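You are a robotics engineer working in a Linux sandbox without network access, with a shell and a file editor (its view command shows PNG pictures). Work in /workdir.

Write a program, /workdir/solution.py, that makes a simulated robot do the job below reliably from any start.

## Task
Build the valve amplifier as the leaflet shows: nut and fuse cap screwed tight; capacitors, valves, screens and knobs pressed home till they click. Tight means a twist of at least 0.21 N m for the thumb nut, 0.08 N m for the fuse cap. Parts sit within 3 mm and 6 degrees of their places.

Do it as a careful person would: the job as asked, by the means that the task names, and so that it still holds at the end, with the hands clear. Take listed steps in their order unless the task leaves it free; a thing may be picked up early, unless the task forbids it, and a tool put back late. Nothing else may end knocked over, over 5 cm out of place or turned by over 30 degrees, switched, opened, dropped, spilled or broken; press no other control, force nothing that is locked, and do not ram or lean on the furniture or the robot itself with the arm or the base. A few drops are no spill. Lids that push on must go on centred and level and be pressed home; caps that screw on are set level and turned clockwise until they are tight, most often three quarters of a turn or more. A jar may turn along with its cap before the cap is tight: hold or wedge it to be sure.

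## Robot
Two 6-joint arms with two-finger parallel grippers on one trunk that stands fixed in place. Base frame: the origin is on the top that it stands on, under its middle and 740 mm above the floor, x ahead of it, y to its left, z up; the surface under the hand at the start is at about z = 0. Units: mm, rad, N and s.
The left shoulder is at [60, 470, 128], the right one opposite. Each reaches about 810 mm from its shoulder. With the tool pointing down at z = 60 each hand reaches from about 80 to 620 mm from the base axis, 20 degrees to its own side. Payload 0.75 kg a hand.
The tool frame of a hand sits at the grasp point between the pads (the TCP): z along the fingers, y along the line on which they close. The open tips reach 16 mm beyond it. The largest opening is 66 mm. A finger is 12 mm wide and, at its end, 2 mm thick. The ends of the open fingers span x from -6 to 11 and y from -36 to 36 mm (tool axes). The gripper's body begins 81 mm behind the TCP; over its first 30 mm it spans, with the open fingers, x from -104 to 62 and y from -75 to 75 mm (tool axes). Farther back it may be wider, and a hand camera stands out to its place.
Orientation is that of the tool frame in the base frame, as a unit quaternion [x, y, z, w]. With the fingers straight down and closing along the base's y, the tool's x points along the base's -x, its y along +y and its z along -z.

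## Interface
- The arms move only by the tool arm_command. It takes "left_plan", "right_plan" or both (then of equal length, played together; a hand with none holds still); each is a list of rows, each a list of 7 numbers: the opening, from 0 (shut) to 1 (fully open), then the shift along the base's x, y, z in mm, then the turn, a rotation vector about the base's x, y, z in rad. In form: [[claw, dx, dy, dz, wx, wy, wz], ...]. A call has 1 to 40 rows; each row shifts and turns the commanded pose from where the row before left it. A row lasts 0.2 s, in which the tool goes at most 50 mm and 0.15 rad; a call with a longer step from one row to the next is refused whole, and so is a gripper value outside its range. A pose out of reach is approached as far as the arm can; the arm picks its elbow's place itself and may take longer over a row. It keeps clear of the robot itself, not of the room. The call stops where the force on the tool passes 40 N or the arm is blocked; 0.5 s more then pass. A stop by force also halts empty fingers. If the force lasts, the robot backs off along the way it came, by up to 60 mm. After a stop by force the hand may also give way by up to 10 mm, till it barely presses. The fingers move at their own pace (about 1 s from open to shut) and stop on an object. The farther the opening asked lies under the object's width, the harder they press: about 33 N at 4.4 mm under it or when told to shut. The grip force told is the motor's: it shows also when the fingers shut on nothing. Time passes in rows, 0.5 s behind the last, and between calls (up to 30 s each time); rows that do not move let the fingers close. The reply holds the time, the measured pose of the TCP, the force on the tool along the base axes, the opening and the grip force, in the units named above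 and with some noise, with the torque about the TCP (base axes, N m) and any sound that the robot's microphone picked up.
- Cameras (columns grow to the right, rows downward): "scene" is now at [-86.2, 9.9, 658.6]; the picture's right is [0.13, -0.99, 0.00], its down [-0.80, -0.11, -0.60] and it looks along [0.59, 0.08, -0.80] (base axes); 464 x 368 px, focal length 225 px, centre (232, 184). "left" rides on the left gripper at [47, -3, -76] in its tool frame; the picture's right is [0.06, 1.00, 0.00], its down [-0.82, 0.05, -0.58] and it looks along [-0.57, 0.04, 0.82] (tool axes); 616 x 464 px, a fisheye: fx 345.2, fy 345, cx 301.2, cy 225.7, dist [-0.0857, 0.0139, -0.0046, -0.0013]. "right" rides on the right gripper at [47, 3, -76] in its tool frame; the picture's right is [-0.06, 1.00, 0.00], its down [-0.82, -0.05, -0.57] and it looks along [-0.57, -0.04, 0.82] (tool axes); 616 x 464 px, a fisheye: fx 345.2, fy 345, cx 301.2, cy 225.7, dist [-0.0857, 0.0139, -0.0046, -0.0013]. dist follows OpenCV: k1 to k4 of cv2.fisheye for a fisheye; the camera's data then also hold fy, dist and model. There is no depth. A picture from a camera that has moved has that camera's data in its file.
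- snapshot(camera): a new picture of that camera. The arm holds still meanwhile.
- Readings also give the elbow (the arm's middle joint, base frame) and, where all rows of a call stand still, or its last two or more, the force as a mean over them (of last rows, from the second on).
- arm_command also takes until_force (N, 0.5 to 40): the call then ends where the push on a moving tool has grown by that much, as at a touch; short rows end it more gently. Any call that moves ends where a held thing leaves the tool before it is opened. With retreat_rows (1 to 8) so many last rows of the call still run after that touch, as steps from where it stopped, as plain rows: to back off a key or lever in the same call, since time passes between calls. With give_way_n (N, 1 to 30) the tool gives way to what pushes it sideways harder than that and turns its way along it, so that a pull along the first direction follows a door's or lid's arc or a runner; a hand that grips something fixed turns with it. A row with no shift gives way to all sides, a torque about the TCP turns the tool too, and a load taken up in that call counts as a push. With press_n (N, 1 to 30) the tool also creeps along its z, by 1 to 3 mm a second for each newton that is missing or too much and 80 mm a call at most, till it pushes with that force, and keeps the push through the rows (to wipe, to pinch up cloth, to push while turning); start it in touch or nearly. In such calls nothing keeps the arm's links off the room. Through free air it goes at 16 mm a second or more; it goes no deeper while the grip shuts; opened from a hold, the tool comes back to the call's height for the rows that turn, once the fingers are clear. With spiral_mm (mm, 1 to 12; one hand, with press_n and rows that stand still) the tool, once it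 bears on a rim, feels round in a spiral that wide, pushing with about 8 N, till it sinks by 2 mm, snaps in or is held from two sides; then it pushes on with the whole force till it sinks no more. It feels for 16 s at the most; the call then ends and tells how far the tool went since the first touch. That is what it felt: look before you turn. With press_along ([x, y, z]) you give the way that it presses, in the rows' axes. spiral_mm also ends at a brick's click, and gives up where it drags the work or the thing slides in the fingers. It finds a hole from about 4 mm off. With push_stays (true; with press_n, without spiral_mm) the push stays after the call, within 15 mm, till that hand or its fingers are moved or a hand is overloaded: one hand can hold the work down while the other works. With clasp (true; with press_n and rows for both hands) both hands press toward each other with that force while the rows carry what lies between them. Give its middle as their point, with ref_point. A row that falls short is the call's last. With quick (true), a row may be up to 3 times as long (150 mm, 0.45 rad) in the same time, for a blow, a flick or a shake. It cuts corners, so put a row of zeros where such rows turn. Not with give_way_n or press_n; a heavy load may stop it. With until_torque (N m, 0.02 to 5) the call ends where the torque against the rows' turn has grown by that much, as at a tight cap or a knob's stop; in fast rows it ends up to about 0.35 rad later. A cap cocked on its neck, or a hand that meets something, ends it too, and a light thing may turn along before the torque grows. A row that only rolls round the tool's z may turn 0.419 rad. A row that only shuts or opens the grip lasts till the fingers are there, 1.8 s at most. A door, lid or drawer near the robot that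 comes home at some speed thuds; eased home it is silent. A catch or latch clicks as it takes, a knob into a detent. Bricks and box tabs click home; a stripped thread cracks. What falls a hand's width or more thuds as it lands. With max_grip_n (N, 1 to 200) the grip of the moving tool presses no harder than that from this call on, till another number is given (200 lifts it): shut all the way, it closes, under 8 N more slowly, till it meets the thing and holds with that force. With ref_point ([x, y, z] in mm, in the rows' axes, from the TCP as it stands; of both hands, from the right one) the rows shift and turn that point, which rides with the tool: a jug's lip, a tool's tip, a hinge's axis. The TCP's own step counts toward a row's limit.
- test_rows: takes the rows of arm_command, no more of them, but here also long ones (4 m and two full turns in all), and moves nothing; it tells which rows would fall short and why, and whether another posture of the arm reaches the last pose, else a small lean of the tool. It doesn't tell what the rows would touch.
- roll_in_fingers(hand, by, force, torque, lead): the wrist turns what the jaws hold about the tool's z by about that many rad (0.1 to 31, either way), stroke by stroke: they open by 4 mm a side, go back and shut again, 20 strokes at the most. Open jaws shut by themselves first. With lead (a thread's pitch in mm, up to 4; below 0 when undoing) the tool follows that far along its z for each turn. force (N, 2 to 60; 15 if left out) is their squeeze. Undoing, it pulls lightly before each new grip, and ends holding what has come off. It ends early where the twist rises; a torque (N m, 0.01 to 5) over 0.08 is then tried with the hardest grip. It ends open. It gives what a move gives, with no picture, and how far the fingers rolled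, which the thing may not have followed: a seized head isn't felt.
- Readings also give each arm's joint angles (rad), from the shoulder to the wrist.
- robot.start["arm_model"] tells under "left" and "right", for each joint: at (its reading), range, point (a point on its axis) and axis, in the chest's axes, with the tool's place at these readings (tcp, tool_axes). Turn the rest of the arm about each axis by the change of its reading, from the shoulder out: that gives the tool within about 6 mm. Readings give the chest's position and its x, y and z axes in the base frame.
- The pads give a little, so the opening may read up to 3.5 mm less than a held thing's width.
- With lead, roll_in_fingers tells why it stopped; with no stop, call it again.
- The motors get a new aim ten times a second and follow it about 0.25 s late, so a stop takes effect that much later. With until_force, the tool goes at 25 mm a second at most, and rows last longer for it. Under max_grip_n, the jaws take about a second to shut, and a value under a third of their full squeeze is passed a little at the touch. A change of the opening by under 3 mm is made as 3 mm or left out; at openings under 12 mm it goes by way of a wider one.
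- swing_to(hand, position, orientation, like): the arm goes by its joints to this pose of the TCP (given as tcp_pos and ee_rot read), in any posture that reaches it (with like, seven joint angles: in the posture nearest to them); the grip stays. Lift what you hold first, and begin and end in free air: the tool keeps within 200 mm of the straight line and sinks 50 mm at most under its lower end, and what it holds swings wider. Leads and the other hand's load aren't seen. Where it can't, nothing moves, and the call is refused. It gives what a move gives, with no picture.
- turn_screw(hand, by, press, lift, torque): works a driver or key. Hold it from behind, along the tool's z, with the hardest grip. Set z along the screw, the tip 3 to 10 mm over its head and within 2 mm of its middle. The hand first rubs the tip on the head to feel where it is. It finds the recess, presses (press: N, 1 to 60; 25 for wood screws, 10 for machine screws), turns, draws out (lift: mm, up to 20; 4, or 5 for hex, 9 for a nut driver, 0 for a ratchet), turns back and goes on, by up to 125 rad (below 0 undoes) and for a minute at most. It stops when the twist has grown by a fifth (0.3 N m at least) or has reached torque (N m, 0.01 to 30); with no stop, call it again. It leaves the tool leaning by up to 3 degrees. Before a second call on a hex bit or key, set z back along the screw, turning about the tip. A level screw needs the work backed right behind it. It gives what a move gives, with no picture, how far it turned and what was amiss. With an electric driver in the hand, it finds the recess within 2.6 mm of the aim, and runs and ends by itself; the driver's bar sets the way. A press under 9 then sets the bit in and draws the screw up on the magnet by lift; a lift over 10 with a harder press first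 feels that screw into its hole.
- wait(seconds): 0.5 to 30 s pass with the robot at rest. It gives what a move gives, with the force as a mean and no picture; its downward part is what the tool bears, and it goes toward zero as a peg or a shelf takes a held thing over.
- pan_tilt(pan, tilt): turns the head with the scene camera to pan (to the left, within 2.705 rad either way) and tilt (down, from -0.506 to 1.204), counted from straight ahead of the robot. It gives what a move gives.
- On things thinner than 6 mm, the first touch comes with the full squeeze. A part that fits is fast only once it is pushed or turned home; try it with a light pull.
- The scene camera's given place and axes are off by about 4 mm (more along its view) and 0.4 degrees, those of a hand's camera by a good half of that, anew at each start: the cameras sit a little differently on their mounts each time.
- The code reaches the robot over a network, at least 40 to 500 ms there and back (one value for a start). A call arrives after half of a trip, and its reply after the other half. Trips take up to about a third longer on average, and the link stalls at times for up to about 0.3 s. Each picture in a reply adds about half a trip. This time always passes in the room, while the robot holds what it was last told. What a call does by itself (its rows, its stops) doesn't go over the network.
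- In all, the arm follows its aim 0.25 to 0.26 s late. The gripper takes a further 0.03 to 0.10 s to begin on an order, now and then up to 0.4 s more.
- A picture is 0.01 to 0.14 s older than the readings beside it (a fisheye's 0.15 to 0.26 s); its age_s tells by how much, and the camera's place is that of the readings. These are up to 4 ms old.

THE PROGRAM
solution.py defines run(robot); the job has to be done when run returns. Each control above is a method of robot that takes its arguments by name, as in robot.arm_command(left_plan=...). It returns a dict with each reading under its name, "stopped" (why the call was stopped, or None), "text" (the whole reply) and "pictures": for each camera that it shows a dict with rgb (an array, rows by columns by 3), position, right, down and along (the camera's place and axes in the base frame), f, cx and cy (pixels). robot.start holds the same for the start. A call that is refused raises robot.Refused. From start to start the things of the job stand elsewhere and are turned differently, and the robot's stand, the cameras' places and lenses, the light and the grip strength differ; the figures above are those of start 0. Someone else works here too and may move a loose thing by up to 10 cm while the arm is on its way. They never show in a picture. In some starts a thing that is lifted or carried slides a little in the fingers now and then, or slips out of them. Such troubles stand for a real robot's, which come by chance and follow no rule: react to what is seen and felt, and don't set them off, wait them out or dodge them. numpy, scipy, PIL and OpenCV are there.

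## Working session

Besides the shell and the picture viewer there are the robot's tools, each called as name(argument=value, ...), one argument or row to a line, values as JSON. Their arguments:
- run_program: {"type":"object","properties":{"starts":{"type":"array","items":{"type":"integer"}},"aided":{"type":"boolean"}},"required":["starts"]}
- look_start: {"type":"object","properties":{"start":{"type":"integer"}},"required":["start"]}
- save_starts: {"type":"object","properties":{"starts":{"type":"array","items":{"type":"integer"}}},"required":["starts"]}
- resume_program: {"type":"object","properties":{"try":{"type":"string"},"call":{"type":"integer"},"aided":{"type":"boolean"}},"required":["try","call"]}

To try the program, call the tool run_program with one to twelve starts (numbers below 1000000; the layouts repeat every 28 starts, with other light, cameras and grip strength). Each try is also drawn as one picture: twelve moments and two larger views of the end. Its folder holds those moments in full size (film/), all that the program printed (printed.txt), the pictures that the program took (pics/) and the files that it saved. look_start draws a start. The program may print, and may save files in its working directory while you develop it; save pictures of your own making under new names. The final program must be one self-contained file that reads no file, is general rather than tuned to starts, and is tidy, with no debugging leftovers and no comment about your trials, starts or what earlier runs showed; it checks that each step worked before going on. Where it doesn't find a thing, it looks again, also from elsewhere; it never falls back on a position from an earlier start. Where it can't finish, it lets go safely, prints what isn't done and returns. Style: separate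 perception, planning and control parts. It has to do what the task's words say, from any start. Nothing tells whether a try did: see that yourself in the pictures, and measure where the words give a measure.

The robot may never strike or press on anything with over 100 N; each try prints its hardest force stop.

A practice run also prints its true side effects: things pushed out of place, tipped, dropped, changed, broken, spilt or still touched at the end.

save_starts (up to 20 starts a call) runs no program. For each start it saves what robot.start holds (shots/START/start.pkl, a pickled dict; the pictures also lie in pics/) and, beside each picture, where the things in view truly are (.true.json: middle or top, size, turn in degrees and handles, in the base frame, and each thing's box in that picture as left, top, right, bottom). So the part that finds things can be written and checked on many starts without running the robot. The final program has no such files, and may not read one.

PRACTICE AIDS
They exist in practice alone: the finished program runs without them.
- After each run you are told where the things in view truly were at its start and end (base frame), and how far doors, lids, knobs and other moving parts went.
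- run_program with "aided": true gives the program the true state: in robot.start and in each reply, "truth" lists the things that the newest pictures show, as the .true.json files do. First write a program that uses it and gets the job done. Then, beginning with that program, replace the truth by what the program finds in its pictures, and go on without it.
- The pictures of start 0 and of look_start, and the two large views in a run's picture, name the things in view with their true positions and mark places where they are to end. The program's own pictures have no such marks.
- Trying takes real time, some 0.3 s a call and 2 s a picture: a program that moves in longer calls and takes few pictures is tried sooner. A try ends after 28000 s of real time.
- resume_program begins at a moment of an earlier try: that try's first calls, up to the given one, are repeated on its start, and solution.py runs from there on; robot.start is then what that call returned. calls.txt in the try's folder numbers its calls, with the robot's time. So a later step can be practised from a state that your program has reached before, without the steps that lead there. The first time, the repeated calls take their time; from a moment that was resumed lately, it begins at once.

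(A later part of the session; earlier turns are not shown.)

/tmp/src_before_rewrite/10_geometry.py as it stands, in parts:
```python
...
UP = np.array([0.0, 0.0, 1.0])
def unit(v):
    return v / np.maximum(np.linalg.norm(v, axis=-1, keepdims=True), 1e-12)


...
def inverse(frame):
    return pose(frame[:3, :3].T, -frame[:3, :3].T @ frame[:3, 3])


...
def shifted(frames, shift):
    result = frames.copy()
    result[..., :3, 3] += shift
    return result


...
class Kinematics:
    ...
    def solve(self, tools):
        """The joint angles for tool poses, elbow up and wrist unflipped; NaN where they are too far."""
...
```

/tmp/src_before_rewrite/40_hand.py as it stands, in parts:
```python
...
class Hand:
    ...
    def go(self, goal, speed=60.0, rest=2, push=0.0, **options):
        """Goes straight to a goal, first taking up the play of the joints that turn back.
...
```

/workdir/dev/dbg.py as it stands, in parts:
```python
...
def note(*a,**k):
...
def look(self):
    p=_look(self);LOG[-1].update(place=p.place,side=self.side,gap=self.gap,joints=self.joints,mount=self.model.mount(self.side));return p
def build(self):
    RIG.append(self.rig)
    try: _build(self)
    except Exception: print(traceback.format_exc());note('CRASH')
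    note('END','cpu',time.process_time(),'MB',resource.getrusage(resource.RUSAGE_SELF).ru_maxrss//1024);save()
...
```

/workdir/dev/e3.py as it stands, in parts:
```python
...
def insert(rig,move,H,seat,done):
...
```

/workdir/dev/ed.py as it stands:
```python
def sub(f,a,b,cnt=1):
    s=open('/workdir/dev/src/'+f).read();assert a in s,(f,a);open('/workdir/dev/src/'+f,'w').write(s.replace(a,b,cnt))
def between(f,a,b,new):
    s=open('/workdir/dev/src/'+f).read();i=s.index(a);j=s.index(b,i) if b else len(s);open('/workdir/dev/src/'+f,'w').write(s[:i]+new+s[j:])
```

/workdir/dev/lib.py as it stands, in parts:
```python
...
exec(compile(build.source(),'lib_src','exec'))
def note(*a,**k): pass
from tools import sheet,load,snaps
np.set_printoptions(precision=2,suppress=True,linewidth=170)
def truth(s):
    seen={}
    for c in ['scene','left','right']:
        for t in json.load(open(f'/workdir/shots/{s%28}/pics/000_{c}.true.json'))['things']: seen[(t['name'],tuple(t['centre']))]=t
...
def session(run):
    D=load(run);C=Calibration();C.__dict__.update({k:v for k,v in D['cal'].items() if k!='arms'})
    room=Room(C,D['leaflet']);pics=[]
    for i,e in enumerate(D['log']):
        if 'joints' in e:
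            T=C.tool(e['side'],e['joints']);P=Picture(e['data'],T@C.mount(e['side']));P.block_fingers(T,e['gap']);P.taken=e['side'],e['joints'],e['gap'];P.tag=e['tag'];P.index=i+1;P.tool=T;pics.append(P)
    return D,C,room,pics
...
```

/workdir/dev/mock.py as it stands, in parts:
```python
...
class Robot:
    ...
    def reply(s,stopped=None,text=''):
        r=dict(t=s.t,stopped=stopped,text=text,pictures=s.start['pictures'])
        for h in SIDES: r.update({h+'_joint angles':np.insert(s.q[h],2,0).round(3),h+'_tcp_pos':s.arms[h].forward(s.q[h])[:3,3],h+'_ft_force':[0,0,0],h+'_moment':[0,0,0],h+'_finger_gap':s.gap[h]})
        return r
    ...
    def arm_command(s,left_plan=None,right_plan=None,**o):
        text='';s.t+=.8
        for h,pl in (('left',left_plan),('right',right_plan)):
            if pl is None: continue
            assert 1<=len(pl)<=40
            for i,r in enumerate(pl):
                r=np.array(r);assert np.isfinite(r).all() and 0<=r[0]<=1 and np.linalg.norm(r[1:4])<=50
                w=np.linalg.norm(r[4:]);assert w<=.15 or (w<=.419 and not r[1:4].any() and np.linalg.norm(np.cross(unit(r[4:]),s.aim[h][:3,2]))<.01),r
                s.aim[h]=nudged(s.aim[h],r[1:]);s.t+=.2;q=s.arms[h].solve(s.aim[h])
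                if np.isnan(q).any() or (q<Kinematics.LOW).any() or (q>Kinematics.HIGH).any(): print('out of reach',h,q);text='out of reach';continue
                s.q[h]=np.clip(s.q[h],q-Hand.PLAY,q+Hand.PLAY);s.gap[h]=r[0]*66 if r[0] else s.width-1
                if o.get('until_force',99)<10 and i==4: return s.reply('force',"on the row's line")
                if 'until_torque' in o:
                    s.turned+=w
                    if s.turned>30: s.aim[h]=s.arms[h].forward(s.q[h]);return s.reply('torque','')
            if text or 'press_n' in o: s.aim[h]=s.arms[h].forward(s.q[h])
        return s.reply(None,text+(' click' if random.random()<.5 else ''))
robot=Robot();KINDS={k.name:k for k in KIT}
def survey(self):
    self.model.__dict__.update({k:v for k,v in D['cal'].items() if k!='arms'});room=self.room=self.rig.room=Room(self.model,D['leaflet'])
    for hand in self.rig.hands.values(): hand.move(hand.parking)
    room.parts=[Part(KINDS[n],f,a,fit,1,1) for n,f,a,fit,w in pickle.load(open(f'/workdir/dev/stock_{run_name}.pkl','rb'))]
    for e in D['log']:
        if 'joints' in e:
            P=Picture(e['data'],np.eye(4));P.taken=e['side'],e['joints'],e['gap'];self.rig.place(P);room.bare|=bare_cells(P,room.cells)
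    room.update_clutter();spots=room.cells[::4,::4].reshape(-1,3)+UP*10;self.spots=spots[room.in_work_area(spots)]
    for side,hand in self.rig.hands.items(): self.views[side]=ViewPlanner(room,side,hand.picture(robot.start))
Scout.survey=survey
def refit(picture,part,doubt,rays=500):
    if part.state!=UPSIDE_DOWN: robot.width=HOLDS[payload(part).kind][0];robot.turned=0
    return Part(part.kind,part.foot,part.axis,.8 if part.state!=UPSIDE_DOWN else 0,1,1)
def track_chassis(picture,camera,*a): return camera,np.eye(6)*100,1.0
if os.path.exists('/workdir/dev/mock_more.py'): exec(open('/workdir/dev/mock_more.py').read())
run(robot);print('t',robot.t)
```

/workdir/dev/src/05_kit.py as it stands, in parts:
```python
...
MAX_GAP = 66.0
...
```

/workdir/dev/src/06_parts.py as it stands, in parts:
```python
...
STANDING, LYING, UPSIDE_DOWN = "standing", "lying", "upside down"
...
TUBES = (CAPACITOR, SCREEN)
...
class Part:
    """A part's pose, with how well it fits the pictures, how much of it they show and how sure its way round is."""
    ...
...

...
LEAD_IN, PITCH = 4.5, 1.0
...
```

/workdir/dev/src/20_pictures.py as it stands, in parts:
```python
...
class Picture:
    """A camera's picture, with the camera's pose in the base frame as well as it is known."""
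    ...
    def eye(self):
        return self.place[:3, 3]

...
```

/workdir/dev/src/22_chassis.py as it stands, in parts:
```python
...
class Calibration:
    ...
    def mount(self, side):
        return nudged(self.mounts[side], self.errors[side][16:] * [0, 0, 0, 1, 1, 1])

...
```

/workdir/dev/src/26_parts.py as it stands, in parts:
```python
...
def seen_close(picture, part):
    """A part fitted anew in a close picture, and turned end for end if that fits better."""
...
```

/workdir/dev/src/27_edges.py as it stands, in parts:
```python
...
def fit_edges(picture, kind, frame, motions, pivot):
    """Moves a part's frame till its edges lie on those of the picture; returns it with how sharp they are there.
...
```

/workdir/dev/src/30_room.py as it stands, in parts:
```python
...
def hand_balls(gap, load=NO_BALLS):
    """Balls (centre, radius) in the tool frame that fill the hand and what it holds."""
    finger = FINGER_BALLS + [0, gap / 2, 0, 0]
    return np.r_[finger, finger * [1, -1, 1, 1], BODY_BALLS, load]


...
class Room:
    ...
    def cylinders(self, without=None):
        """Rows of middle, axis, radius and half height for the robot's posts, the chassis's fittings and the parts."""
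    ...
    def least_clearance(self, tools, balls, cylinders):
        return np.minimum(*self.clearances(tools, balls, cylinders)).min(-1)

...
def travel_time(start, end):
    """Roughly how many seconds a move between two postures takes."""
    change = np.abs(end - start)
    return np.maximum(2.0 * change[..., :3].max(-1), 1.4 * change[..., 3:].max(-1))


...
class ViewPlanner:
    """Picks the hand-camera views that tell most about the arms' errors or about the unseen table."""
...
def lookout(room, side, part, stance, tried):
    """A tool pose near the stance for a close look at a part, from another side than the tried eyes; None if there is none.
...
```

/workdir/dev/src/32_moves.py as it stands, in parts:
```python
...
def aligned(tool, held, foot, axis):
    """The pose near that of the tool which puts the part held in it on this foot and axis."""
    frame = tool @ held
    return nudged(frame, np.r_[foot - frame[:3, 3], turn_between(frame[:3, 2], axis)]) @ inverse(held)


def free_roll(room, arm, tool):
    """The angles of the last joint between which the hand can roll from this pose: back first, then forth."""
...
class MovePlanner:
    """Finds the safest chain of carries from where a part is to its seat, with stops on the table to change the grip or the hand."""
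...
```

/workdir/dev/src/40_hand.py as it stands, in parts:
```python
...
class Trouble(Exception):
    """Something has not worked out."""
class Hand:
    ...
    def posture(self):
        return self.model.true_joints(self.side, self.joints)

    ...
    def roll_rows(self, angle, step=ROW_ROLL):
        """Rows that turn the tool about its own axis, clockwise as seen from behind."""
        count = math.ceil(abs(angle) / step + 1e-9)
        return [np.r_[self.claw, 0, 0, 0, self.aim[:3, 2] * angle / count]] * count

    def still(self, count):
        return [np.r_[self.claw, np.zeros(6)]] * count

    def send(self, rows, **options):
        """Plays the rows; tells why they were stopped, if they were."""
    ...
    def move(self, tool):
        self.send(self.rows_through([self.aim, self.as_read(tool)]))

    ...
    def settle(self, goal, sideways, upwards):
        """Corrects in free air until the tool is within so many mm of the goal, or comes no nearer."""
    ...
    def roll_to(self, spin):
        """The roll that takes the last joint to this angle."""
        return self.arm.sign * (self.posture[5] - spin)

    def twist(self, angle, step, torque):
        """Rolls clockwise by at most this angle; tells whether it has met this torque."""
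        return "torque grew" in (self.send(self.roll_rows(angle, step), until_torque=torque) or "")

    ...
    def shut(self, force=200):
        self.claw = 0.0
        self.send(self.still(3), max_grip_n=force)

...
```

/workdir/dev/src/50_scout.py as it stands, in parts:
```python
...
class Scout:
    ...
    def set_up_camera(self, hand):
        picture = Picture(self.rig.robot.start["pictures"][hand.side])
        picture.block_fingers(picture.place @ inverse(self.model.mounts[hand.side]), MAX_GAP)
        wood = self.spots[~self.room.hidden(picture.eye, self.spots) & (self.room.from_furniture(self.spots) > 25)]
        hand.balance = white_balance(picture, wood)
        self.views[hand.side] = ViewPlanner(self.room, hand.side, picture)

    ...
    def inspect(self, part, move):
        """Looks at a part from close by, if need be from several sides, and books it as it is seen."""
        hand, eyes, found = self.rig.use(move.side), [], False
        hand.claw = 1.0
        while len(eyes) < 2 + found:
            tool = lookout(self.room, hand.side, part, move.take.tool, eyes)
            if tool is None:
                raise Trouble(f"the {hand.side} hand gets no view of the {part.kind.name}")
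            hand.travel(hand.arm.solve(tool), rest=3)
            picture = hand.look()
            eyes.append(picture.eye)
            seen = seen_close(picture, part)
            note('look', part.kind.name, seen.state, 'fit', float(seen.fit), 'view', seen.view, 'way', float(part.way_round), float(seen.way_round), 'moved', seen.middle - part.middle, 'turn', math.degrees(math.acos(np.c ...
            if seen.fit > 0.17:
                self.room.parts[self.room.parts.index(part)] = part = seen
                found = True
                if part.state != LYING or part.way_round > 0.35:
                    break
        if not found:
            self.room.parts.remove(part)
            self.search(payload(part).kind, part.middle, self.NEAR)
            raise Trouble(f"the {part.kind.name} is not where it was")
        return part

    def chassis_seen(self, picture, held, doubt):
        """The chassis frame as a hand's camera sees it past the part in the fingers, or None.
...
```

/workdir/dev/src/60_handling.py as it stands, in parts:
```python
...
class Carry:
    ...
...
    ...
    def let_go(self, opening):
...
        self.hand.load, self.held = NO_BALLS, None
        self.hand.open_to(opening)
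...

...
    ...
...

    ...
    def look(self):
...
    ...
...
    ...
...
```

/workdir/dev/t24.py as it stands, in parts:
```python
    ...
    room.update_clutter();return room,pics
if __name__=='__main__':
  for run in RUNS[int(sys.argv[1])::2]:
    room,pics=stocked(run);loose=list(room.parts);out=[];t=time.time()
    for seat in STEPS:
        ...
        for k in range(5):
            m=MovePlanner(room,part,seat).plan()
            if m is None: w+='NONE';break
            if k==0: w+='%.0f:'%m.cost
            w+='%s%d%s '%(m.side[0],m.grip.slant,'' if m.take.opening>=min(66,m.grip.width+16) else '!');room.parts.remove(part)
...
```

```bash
        note('gap', self.hand.gap, 'of', self.move.grip.width)
        if not self.gripped:
            raise Trouble(f"the {self.kind.name} is not in the fingers")

    def reach_down(self):
        """Lowers the open fingers on either side of the part."""
        hand, stance = self.hand, self.move.take.tool
        above = shifted(stance, UP * (self.source.top + 9 - lowest_tip(stance)))
        hand.claw = self.move.take.opening / MAX_GAP
        hand.come_over(above, 20)
        for _ in range(2):
            hand.settle(above, 1.8, 4)
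            met = hand.correct(shifted(stance, UP * 6), until_force=20) or hand.correct(stance, 30)
            miss = step_between(hand.tool, stance)
            note('at', bool(met), miss[:3], hand.force)
            if not met and (np.hypot(*miss[:2]) > 1.8 or miss[2] < -1.5):
                met = hand.correct(stance, 30)
                note('at', bool(met), step_between(hand.tool, stance)[:3], hand.force)
            if not met:
                return
            hand.go(above)
        raise Trouble(f"the fingers do not get down beside the {self.kind.name}")

    def take(self):
        hand = self.hand
        self.reach_down()
        hand.shut(VARIANT('fuse grip', (20, 200)) if self.kind is FUSE else 200)
        self.check_grip()
        self.room.parts.remove(self.source)
        held = inverse(hand.tool) @ payload(self.source).frame
        self.held = nudged(held, np.r_[0, -held[1, 3], 0, turn_between(held[:3, 2], unit(held[:3, 2] * [1, 0, 1]))])
        note('taken', held[:3, 3], held[:3, 2] * 57.3, held=self.held, kind=self.kind.name)
        hand.load = self.move.grip.load
        if self.source.kind is FUSE_STAND:
            self.room.parts.append(Part(EMPTY_STAND, self.source.foot, UP))
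            hand.rise(22, 20.0)
        hand.rise(45)
        self.check_grip()

    def let_go(self, opening):
        height = 45 if self.held is None else self.part.top + 28 - lowest_tip(self.hand.tool)
        self.hand.load, self.held = NO_BALLS, None
        self.hand.open_to(opening)
        self.hand.rise(height)

    def set_down(self, stop, stance):
        hand = self.hand
        goal = aligned(stance.tool, self.held, payload(stop).foot, stop.axis)
        hand.come_over(shifted(goal, UP * 25), 20)
        self.check_grip()
        hand.settle(shifted(goal, UP * 14), 1 if self.kind is FUSE else 4, 4)
        for _ in range(3):
            hand.touch_down(hand.tool[2, 3] - goal[2, 3] + 22)
            note('touch', 'z off', hand.tool[2, 3] - goal[2, 3], hand.force)
            if hand.tool[2, 3] - goal[2, 3] < 4.5:
                break
        self.check_grip()
        self.room.parts.append(Part(stop.kind, np.r_[self.part.foot[:2], stop.foot[2]], stop.axis, way_round=1.0))
        self.let_go(stance.opening)

    def deliver(self):
        self.set_down(self.move.stop, self.move.leave)

    def back_out(self):
        """After a trouble: puts back what is still in the fingers, gets the hand clear and looks for what was lost."""
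        if self.held is not None and self.gripped and not self.in_seat:
            with suppress(Trouble):
                self.hand.rise(30)
                self.set_down(self.source, self.move.take)
                return
        lost, place = self.held is not None and not self.in_seat, self.hand.tool[:3, 3]
        self.let_go(self.move.leave.opening if self.in_seat else self.move.take.opening)
        if lost:
            self.scout.search(self.kind, place, Scout.NEAR)


class Fitting(Carry):
    """A carry that ends with the part made fast in its seat."""

    PECKS = ((0, 0), (0, 0), (0.9, 0.5), (-0.9, 0.5), (0, -1.0))
    TIP_MIDDLE = np.array([3.5, 0.0, TIP])

    def __init__(self, scout, source, move, seat):
        super().__init__(scout, source, move)
        self.seat, self.chassis, self.aside = seat, self.room.calibration.chassis, np.zeros(2)

    @property
    def offset(self):
        """How far the part's foot is beside its seat, in the chassis's axes, and its height."""
        return carry(inverse(self.seat.frame(self.chassis, 0)), self.part.foot)

    def goal(self, height, aside=(0, 0)):
        """The tool pose that puts the part's foot at this height over its seat."""
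        frame = self.seat.frame(self.chassis, height)
        return aligned(self.move.leave.tool, self.held, carry(frame, [*(self.aside + aside), 0]), frame[:3, 2])

    def look(self):
        """Sees in one picture how the part sits in the fingers and where the chassis is; tells whether it was made out."""
        picture = self.hand.look()
        self.held = fit_held(picture, self.hand.tool, self.kind, self.held)
        chassis = self.scout.chassis_seen(picture, self.part, 16)
        if chassis is not None:
            self.chassis = chassis
        return chassis is not None

    def hover(self):
        self.hand.come_over(self.goal(self.seat.clear + 34), 10)
        self.hand.correct(self.goal(self.seat.clear + 16), rest=3)
        self.check_grip()
        return self.look()

    def has_sunk(self):
        """Whether the part has gone into its seat; where the arm's feel leaves a doubt, a picture decides."""
        depth = self.seat.entry - self.offset[2]
        note('peck', self.offset - UP * self.seat.entry, 57.3 * (self.part.axis @ self.chassis[:3, :3])[:2], self.hand.force, self.hand.gap)
        self.check_grip()
        if depth > 1.5 and (depth < 5.5 or self.hand.force[2] > 10):
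            self.look()
            note('seen', self.offset - UP * self.seat.entry)
        return self.seat.entry - self.offset[2] > 2.3

    def enter(self):
        """Tries to get the part into its seat, by light pecks and then by feeling round; tells whether it went in."""
        hand, seat = self.hand, self.seat
        if seat.clear > seat.entry:
            hand.settle(self.goal(seat.clear + 6), 1.2, 3)
            hand.correct(self.goal(seat.entry + 9), 40, until_force=20)
            note('over', self.offset - UP * seat.entry, hand.force)
            if self.offset[2] > seat.entry + 15:
                return False
        for aside in self.PECKS:
            hand.settle(self.goal(seat.entry + 4, aside), 0.7, 2)
            hand.correct(self.goal(seat.entry - 7, aside), 12)
            if self.has_sunk():
                return True
            hand.go(self.goal(seat.entry + 8))
        hand.settle(self.goal(seat.entry + 4), 0.7, 2)
        note('SPIRAL')
        hand.feel()
        return self.has_sunk()

    def deliver(self):
        self.rig.latched = False
        for _ in range(2):
            if not self.hover():
                self.scout.find_chassis_again(self.hand, self.kind, self.held)
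                self.chassis = self.room.calibration.chassis
                self.hover()
            if self.enter():
                break
            self.hand.go(self.goal(self.seat.clear + 25))
        else:
            raise Trouble(f"the {self.kind.name} does not go into its place")
        self.in_seat, self.aside = True, self.offset[:2]
        {SLIDE: self.slide_home, PRESS: self.press_home, SCREW: self.screw_tight}[self.seat.way]()
        self.hand.send(self.hand.still(2))  # note
        note('picture', self.hand.look() and 'after')
        self.room.filled.append(self.seat)

    def slide_home(self):
        for push in (0, 6):
            self.hand.go(self.goal(self.seat.home - 2), 25, push=push)
            note('down', self.offset - UP * self.seat.home, self.hand.force, self.hand.gap)
            if self.offset[2] < self.seat.home + 5:
                return self.let_go(self.move.leave.opening)
        raise Trouble(f"the {self.kind.name} does not go all the way down")

    def push(self, place, forces):
        """Pushes straight down at a tool pose, harder and harder, till the part snaps in; then eases off."""
        def level():
            return shifted(place, UP * (self.hand.tool[2, 3] - place[2, 3]))

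        for force in forces:
            if self.rig.latched:
                break
            self.hand.go(level(), 25, 3, force)
            note('push', force, step_between(place, self.hand.tool)[:3], self.hand.force, self.hand.gap)
        self.hand.go(level())

    def press_home(self):
        """Presses with the part in the fingers as hard as they hold it, then if need be with their tips on its top."""
        hand, seat = self.hand, self.seat
        home = self.goal(seat.home)
        hand.go(shifted(home, -2 * UP), 25)
        note('down', self.offset - UP * seat.home, hand.force, hand.gap)
        self.push(home, range(8, 27 if self.kind.upright else 15 if self.kind is SCREEN else 21, 6))
        self.let_go(self.move.leave.opening)
        if not self.rig.latched:
            note('ON TOP')
            top = carry(seat.frame(self.chassis, seat.home + self.kind.height), [*self.aside, 0])
            on_top = pose(home[:3, :3], top - home[:3, :3] @ self.TIP_MIDDLE)
            hand.open_to(max(self.kind.radius, 12))
            hand.settle(shifted(on_top, 12 * UP), 1, 3)
            hand.correct(shifted(on_top, -2 * UP), 15)
            note('down', step_between(on_top, hand.tool)[:3], hand.force, hand.gap)
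            self.push(on_top, (14, 20, 26, 31, 36))
            hand.rise(30)
        if not self.rig.latched:
            raise Trouble(f"the {self.kind.name} does not click home")

    def resists(self, end):
        """Whether the part stands up to its torque, tried in slow turns."""
        reached = 0.0
        for torque in self.seat.trials:
            before = self.hand.posture[5]  # note
            if self.hand.roll_to(end) < 0.05 or not self.hand.twist(0.22, 0.02, torque):
                note('slow', torque, 'passed')
                break
            note('slow', torque, 'by %.3f' % abs(self.hand.posture[5] - before), self.hand.force, self.offset, self.hand.gap)
            reached = torque
        return reached > self.seat.torque

    def stroke(self, end, step):
        """Bears on the part and turns it till the last joint is near this angle; tells whether it got tight before."""
        hand = self.hand
        hand.go(shifted(hand.tool, -UP), push=5)
        for _ in range(4):
            if hand.roll_to(end) < 0.3:
                break
            met = hand.twist(hand.roll_to(end) - 0.25, step, 0.1)
            note('rolled', met, hand.force, self.offset, hand.gap)
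            self.check_grip()
            if not met:
                break
            if self.resists(end):
                return True
        return False

    def regrip(self, start, height):
        """Opens, rolls the wrist back and grips the part anew, centred on where the camera sees it."""
        hand, grip = self.hand, self.move.grip
        frame = self.seat.frame(self.chassis, height)
        frame[:2, 3] = self.part.foot[:2]
        hand.claw = (grip.width + 12) / MAX_GAP
        hand.send(hand.still(2) + hand.roll_rows(hand.roll_to(start)) + hand.still(3))
        guess = frame  # note
        frame, sharpness = fit_edges(hand.look(), self.kind, frame, np.diag([1.5, 1.5, 0.6, 0, 0, 0])[:3], frame[:3, 3])
        note('centre', sharpness, frame[:3, 3] - guess[:3, 3], carry(inverse(self.seat.frame(self.chassis, 0)), frame[:3, 3]))
        hand.settle(aligned(hand.tool, inverse(grip.tool), frame[:3, 3], frame[:3, 2]), 0.6, 2)
        hand.shut()
        self.held = inverse(hand.tool) @ frame
        note('regrip', hand.gap, self.held[:3, 3])
        self.check_grip()

    def screw_tight(self):
        hand, seat = self.hand, self.seat
        start, end = free_roll(self.room, hand.arm, hand.tool)
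        needed, turned = 2 * math.pi * (seat.entry - LEAD_IN - seat.home) / PITCH, 0.0
        note('roll range', float(start), float(end))
        for _ in range(30):
            before = hand.posture[5]
            tight = self.stroke(end, 0.3 if turned + hand.roll_to(end) < 0.8 * needed else 0.12)
            turned += abs(hand.posture[5] - before)
            note('turned', float(turned), tight)
            if tight and (turned > 0.7 * needed or self.offset[2] < seat.home + 1.2):
                note('TIGHT', float(turned))
                hand.go(hand.tool)
                return self.let_go(self.move.leave.opening)
            if turned > 2 * needed:
                break
            self.regrip(start, seat.home + max(needed - turned, 0) * PITCH / (2 * math.pi))
        raise Trouble(f"the {self.kind.name} does not get tight")
E
cat > src/70_build.py <<'E'


# =====================================================================================================
# The job
# =====================================================================================================

class Builder:
    """Works through the leaflet's steps, in their order."""

    MOST_CARRIES, MOST_TROUBLES = 14, 6

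    def __init__(self, robot):
        self.rig = Rig(robot)
        self.scout = Scout(self.rig)

    def choose(self, seat, near, shunned):
        """The nearest part for a seat that a hand gets at, with its next carry."""
        room = self.rig.room
        if not room.loose(seat.kind):
            self.scout.search(seat.kind, near, Scout.EVERYWHERE)
        loose = sorted(room.loose(seat.kind), key=lambda part: np.linalg.norm(part.middle - near))
        for part in loose:
            move = MovePlanner(room, part, seat, shunned).plan()
            if move:
                return part, move
        room.parts = [part for part in room.parts if part not in loose]
        raise Trouble(f"no {seat.kind.name} is to be seen where a hand gets at it")

    def confirm(self, part, move, seat, shunned):
        """The part as seen from close by with the hand that is to take it, and the carry planned anew for that."""
        for _ in range(3):
            side, part = move.side, self.scout.inspect(part, move)
            move = MovePlanner(self.rig.room, part, seat, shunned, side).plan()
            if move is None:
                raise Trouble(f"no hand gets at the {seat.kind.name}")
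            if move.side == side:
                break
        return part, move

    def do(self, seat):
        """Brings a part to a seat and makes it fast there; after a trouble it starts over, with another grip."""
        near, shunned, troubles = seat.frame(self.rig.calibration.chassis, 0)[:3, 3], [], []
        for _ in range(self.MOST_CARRIES):
            move = job = None
            try:
                part, move = self.choose(seat, near, shunned)
                near = part.middle
                part, move = self.confirm(part, move, seat, shunned)
                note('plan', move.side, move.grip.slant, float(move.cost), move.take.opening - move.grip.width, part.middle, part.axis, '->', move.stop and (move.stop.middle, move.stop.state))
                job = Carry(self.scout, part, move) if move.stop else Fitting(self.scout, part, move, seat)
                job.take()
                job.deliver()
                if not move.stop:
                    return
                near = move.stop.middle
            except Trouble as trouble:
                note('TROUBLE', trouble)
                note('picture', job and job.hand.look() and 'trouble')
                troubles.append(trouble)
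                if move and (job or part in self.rig.room.parts):
                    shunned.append((move.side, move.grip.slant))
                if job:
                    job.back_out()
                if len(troubles) == self.MOST_TROUBLES or (job and job.in_seat):
                    raise
        raise Trouble(f"the {seat.kind.name} does not get to its place")

    def build(self):
        undone = list(STEPS)
        try:
            self.scout.survey()
            note('stock', len(self.rig.room.parts))
            while undone:
                note('=====', undone[0].name)
                self.do(undone[0])
                undone.pop(0)
            print("The amplifier is built.")
        except Trouble as trouble:
            note('GIVEN UP', trouble)
            print(f"Stopped, since {trouble}. Not done: {', '.join(seat.name for seat in undone)}.")
        for hand in self.rig.hands.values():
            with suppress(Trouble):
                if self.rig.room:
                    hand.park()


def run(robot):
    Builder(robot).build()
E
cat > /tmp/e3.py <<'E'
import sys;sys.path.insert(0,'/workdir/dev')
from ed import *
between('20_pictures.py','    def __init__(self, data, place=None','        self.taken = None','''    def __init__(self, data, balance=1.0):
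        self.rgb, self.balance = np.ascontiguousarray(data["rgb"], np.uint8), np.float32(balance)
        u, _, v = np.linalg.svd(np.column_stack([data["right"], data["down"], data["along"]]))
        self.place = pose(u @ v, data["position"])
''')
sub('20_pictures.py','if good.mean() > 0.5 else None','if good.mean() > 0.5 else mount')
sub('22_chassis.py','def slide_chassis(picture, camera):','def slide_chassis(picture, camera, doubt):')
sub('22_chassis.py','if the chassis may have slid on the table since the guess was made."""','if the chassis may have slid by about so many mm since the guess."""')
sub('22_chassis.py','''    spread = np.array([16.0, 16.0, 0.09])
    best, _ = climb(lambda guesses: likeness(*moved(guesses)), np.random.default_rng(0).normal(size=(4000, 3)) * spread, 0.25 * spread)
''','''    guesses = np.random.default_rng(0).normal(size=(250 * doubt, 3)) * [doubt, doubt, 0.09]
    best, _ = climb(lambda guesses: likeness(*moved(guesses)), guesses, np.array([1.0, 1.0, 0.006]) * math.sqrt(doubt))
''')
sub('22_chassis.py','hidden, reaches, spread):','hidden, spread):')
sub('22_chassis.py','for reach in reaches:','for reach in (8, 5, 3, 2):')
sub('06_parts.py','''    @property
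    def middle(self):''','''    @classmethod
    def at(cls, kind, frame):
        return cls(kind, frame[:3, 3], frame[:3, 2])

    @property
    def middle(self):''')
sub('30_room.py','[Part(seat.kind, seat.frame(self.calibration.chassis, seat.home)[:3, 3], UP) for','[Part.at(seat.kind, seat.frame(self.calibration.chassis, seat.home)) for')
sub('30_room.py','''    def coverage(self, points):''','''    def for_table(self, cover, now):
        gains = cover.sum(1)
        return self.choose(gains * (gains >= 6), now, 35)

    def coverage(self, points):''')
E
python3 /tmp/e3.py; grep -n "Picture(" *.py | wc -l; grep -n "field" src/* | head
```

```text
36
src/27_edges.py:8:def edge_field(picture, blur):
src/27_edges.py:61:        doubled, edges = np.c_[x * x - y * y, 2 * x * y], edge_field(picture, blur)
```

```bash
cd /workdir/dev; cat > /tmp/e4.py <<'E'
import sys;sys.path.insert(0,'/workdir/dev')
from ed import *
sub('50_scout.py','''                self.room.parts[self.room.parts.index(part)] = part = seen
                found = True
''','''                self.room.parts[self.room.parts.index(part)] = seen
                part, found = seen, True
''')
between('60_handling.py','    def stroke(self, end, step):',None,'''    def stroke(self, end, step):
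        """Bears on the part and turns it till the last joint is near this angle; tells whether it got tight before."""
        hand = self.hand
        hand.go(shifted(hand.tool, -UP), push=5)
        for _ in range(4):
            met = hand.roll_to(end) > 0.3 and hand.twist(hand.roll_to(end) - 0.25, step, 0.1)
            note('rolled', met, hand.force, self.offset, hand.gap)
            if not (met and self.gripped):
                break
            if self.resists(end):
                return self.gripped
        return False

    def regrip(self, start, height):
        """Opens, rolls the wrist back and grips the part anew, centred on where the camera sees it; tells whether it is there."""
        hand, grip = self.hand, self.move.grip
        frame = self.seat.frame(self.chassis, height)
        frame[:2, 3] = self.part.foot[:2]
        hand.claw = (grip.width + 12) / MAX_GAP
        hand.send(hand.still(2) + hand.roll_rows(hand.roll_to(start)) + hand.still(3))
        picture = hand.look()
        chassis = self.scout.chassis_seen(picture, Part.at(self.kind, frame), 16)
        if chassis is not None:
            self.chassis, frame = chassis, self.seat.frame(chassis, height)
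        guess = frame  # note
        frame, sharpness = fit_edges(picture, self.kind, frame, np.diag([1.2, 1.2, 0.5, 0, 0, 0])[:3], frame[:3, 3])
        note('centre', sharpness, frame[:3, 3] - guess[:3, 3], 'from hand', frame[:3, 3] - self.part.foot)
        hand.settle(aligned(hand.tool, inverse(grip.tool), frame[:3, 3], frame[:3, 2]), 0.6, 2)
        hand.shut()
        self.held = inverse(hand.tool) @ frame
        note('regrip', hand.gap, self.held[:3, 3])
        return self.gripped

    def screw_tight(self):
        hand, seat = self.hand, self.seat
        start, end = free_roll(self.room, hand.arm, hand.tool)
        needed, turned = 2 * math.pi * (seat.entry - LEAD_IN - seat.home) / PITCH, 0.0
        note('roll range', float(start), float(end))
        for _ in range(30):
            before, tight = hand.posture[5], False
            with suppress(Trouble):
                tight = self.stroke(end, 0.3 if turned + hand.roll_to(end) < 0.8 * needed else 0.12)
            turned += abs(hand.posture[5] - before)
            note('turned', float(turned), tight)
            if tight and (turned > 0.7 * needed or self.offset[2] < seat.home + 1.2):
                note('TIGHT', float(turned))
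                hand.go(hand.tool)
                return self.let_go(self.move.leave.opening)
            if turned > 2 * needed:
                break
            height = seat.home + max(needed - turned, 0) * PITCH / (2 * math.pi)
            if not (self.regrip(start, height) or self.regrip(start, height)):
                self.in_seat = False
                raise Trouble(f"the {self.kind.name} has come off its thread")
        raise Trouble(f"the {self.kind.name} does not get tight")
''')
s=open('/workdir/dev/build.py').read().replace("s=re.sub(r'(?m)^ *note\\(.*\\n','',s)","s=re.sub(r'(?m)^( *note\\(.*|.*# note)\\n','',s)");open('/workdir/dev/build.py','w').write(s)
s=open('/workdir/dev/lib.py').read().replace("def note(*a,**k): pass","def note(*a,**k): pass\n_Picture=Picture\ndef Picture(data,place=None,balance=1.0):\n    p=_Picture(data,balance)\n    if place is not None: p.place=place\n    return p").replace("T@C.mount(e['side']))","T@C.mount(e['side']),e.get('balance',1.0))");open('/workdir/dev/lib.py','w').write(s)
s=open('/workdir/dev/dbg.py').read().replace('>1750','>3600').replace("mount=self.model.mount(self.side))","mount=self.model.mount(self.side),balance=self.balance)");open('/workdir/dev/dbg.py','w').write(s)
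s=open('/workdir/dev/mock.py').read()
s=s.replace("P=Picture(e['data'],np.eye(4))","P=Picture(e['data'])").replace("    for side,hand in self.rig.hands.items(): self.views[side]=ViewPlanner(room,side,hand.picture(robot.start))","    for side,hand in self.rig.hands.items(): self.set_up_camera(hand)")
s=s.replace("return s.reply('torque','')","return s.reply('the torque grew','')").replace("return s.reply(None,text+(' click' if random.random()<.5 else ''))","return s.reply(None,text)|({'heard':'snap'} if random.random()<.3 else {})")
s=s.replace("if os.path.exists(","def fit_edges(picture,kind,frame,*a): return frame,1.0\ndef seen_close(picture,part): return refit(picture,part,8)\nif os.path.exists(")
open('/workdir/dev/mock.py','w').write(s)
s=open('/workdir/dev/t24.py').read().replace("MovePlanner(room,part,seat)","MovePlanner(room,part,seat,[])");open('/workdir/dev/t24.py','w').write(s)
E
python3 /tmp/e4.py; cat build.py | grep final; ls mock_more.py; python3 build.py dbg.py; export OMP_NUM_THREADS=1; (time python3 mock.py 009_start9) 2>&1 | tail; tail -40 /tmp/mock/notes.txt | cut -c1-160; cat o0.txt | tail -4
```

```text
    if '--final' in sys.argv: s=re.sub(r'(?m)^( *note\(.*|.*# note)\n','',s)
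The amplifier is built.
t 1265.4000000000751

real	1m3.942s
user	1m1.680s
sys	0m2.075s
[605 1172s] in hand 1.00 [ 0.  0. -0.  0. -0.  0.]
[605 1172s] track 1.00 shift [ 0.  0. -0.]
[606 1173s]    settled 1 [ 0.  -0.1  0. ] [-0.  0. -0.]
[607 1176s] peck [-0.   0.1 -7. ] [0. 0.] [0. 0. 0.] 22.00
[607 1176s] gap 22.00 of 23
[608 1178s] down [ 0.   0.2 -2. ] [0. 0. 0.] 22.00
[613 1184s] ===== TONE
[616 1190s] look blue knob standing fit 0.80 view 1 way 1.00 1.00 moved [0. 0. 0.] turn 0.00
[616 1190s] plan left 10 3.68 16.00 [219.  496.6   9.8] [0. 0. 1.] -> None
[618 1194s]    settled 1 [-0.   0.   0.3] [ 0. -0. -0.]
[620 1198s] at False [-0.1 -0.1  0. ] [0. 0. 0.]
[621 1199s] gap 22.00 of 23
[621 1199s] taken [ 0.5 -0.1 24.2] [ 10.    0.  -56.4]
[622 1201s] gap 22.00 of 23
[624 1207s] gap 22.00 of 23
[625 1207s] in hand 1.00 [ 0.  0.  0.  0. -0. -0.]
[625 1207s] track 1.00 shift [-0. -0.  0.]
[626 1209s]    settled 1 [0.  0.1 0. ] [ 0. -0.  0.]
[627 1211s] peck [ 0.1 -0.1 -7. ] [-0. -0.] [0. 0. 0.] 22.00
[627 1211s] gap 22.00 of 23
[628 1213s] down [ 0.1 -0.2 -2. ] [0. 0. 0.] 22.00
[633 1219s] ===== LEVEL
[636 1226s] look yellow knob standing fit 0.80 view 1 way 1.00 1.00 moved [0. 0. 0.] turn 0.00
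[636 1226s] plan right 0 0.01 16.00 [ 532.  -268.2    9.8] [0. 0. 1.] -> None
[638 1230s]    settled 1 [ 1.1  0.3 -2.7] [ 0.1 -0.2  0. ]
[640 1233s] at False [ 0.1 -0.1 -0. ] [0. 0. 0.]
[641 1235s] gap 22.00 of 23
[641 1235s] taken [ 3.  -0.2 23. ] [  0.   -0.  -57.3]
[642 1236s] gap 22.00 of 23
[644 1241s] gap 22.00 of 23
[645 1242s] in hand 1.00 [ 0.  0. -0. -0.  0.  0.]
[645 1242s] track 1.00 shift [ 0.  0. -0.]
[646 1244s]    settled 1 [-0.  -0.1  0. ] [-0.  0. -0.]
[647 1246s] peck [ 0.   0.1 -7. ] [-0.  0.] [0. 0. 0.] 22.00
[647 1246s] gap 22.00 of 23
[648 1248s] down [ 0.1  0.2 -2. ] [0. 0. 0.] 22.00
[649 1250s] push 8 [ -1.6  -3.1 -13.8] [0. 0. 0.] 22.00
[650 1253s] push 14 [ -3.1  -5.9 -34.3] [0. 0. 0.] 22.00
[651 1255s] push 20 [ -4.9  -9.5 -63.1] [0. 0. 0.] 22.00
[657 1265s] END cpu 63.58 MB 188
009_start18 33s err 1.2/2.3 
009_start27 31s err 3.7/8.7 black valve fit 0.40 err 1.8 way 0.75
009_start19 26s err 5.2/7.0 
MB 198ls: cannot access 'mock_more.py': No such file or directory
```

```bash
cd /workdir/dev; export OMP_NUM_THREADS=1; python3 - <<'E'
s=open('t24.py').read()
s=s.replace("            if k==0: w+=","            T=lookout(room,m.side,part,m.take.tool,[]);arm=room.calibration.arms[m.side]\n            if T is None: w+='NOLOOK'\n            else:\n                eye=(T@room.calibration.mount(m.side))[:3,3];sg=unit(eye-part.middle);LK.append((part.state==LYING and part.kind in TUBES,abs(sg@part.axis),sg[2],np.linalg.norm(eye-part.middle),travel_time(arm.solve(T),arm.solve(m.take.tool)),room.least_clearance(T,hand_balls(66),room.cylinders())))\n            if k==0: w+=")
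s=s.replace("if __name__=='__main__':\n","LK=[]\nif __name__=='__main__':\n")
s+="  a=np.array(LK,float)\n  for f in (0,1): print(np.percentile(a[a[:,0]==f],[0,5,50,95,100],axis=0))\n"
open('t24.py','w').write(s)
E
(python3 t24.py 0 > t24_0n.txt 2>&1 &) ; python3 t24.py 1 > t24_1n.txt 2>&1; sleep 20; cat t24_0n.txt t24_1n.txt | grep -c NO; python3 - <<'E'
import re
for k in (0,1):
    old=[l for l in open(f'/workdir/dev/t24_{k}.txt')];new=[l for l in open(f'/workdir/dev/t24_{k}n.txt')]
    for l in new:
        if l.startswith('start'):
            parts=l.split('|');print(l.split()[0],l.split()[1],[p.strip() for p in parts if 'NO' in p or '!' in p or max(map(int,re.findall(r'(\d+):',p)),default=0)>42])
        else: print(l.rstrip())
E
```

```text
0
start0 18s ['nV3 30:l36! l0', 'V5 31:l-61! r0', 'V6 43:l-90 l-61 r0']
start25 18s []
start15 19s ['C1 31:r50! l0', 'nV3 49:r-128! r-48 l0']
start9 21s []
start23 15s []
start2 15s []
start7 20s []
[[  0.     0.     0.89 176.74   0.23  28.03]
 [  0.     0.06   0.9  176.74   0.25  32.69]
 [  0.     0.94   0.94 183.67   0.38  60.19]
 [  0.     0.94   0.99 193.03   1.23  74.32]
 [  0.     1.     1.   197.37   2.97  80.21]]
[[  1.     0.6    0.65 178.81   0.44  27.88]
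 [  1.     0.62   0.67 181.52   0.53  28.76]
 [  1.     0.66   0.73 190.21   1.09  42.79]
 [  1.     0.71   0.77 195.96   3.    60.66]
 [  1.     0.72   0.78 198.44   3.44  64.45]]
start12 18s []
start1 15s ['V1 20:r-61! r0']
start22 26s ['nV4 45:r-142! r43 r0']
start18 13s []
start27 22s ['V1 22:r-61! l0']
start19 19s ['cap 23:l36! l0', 'V1 41:r-90! l50 l0']
[[  0.     0.01   0.89 179.48   0.22  28.56]
 [  0.     0.11   0.9  179.5    0.25  34.32]
 [  0.     0.94   0.94 182.23   0.4   57.67]
 [  0.     0.96   0.99 190.29   0.99  74.31]
 [  0.     1.     1.   197.04   3.09  82.8 ]]
[[  1.     0.58   0.64 179.48   0.56  26.01]
 [  1.     0.63   0.68 179.52   0.6   29.1 ]
 [  1.     0.66   0.71 189.15   1.19  45.11]
 [  1.     0.7    0.75 193.39   2.84  61.6 ]
 [  1.     0.73   0.82 194.16   3.02  61.98]]
```

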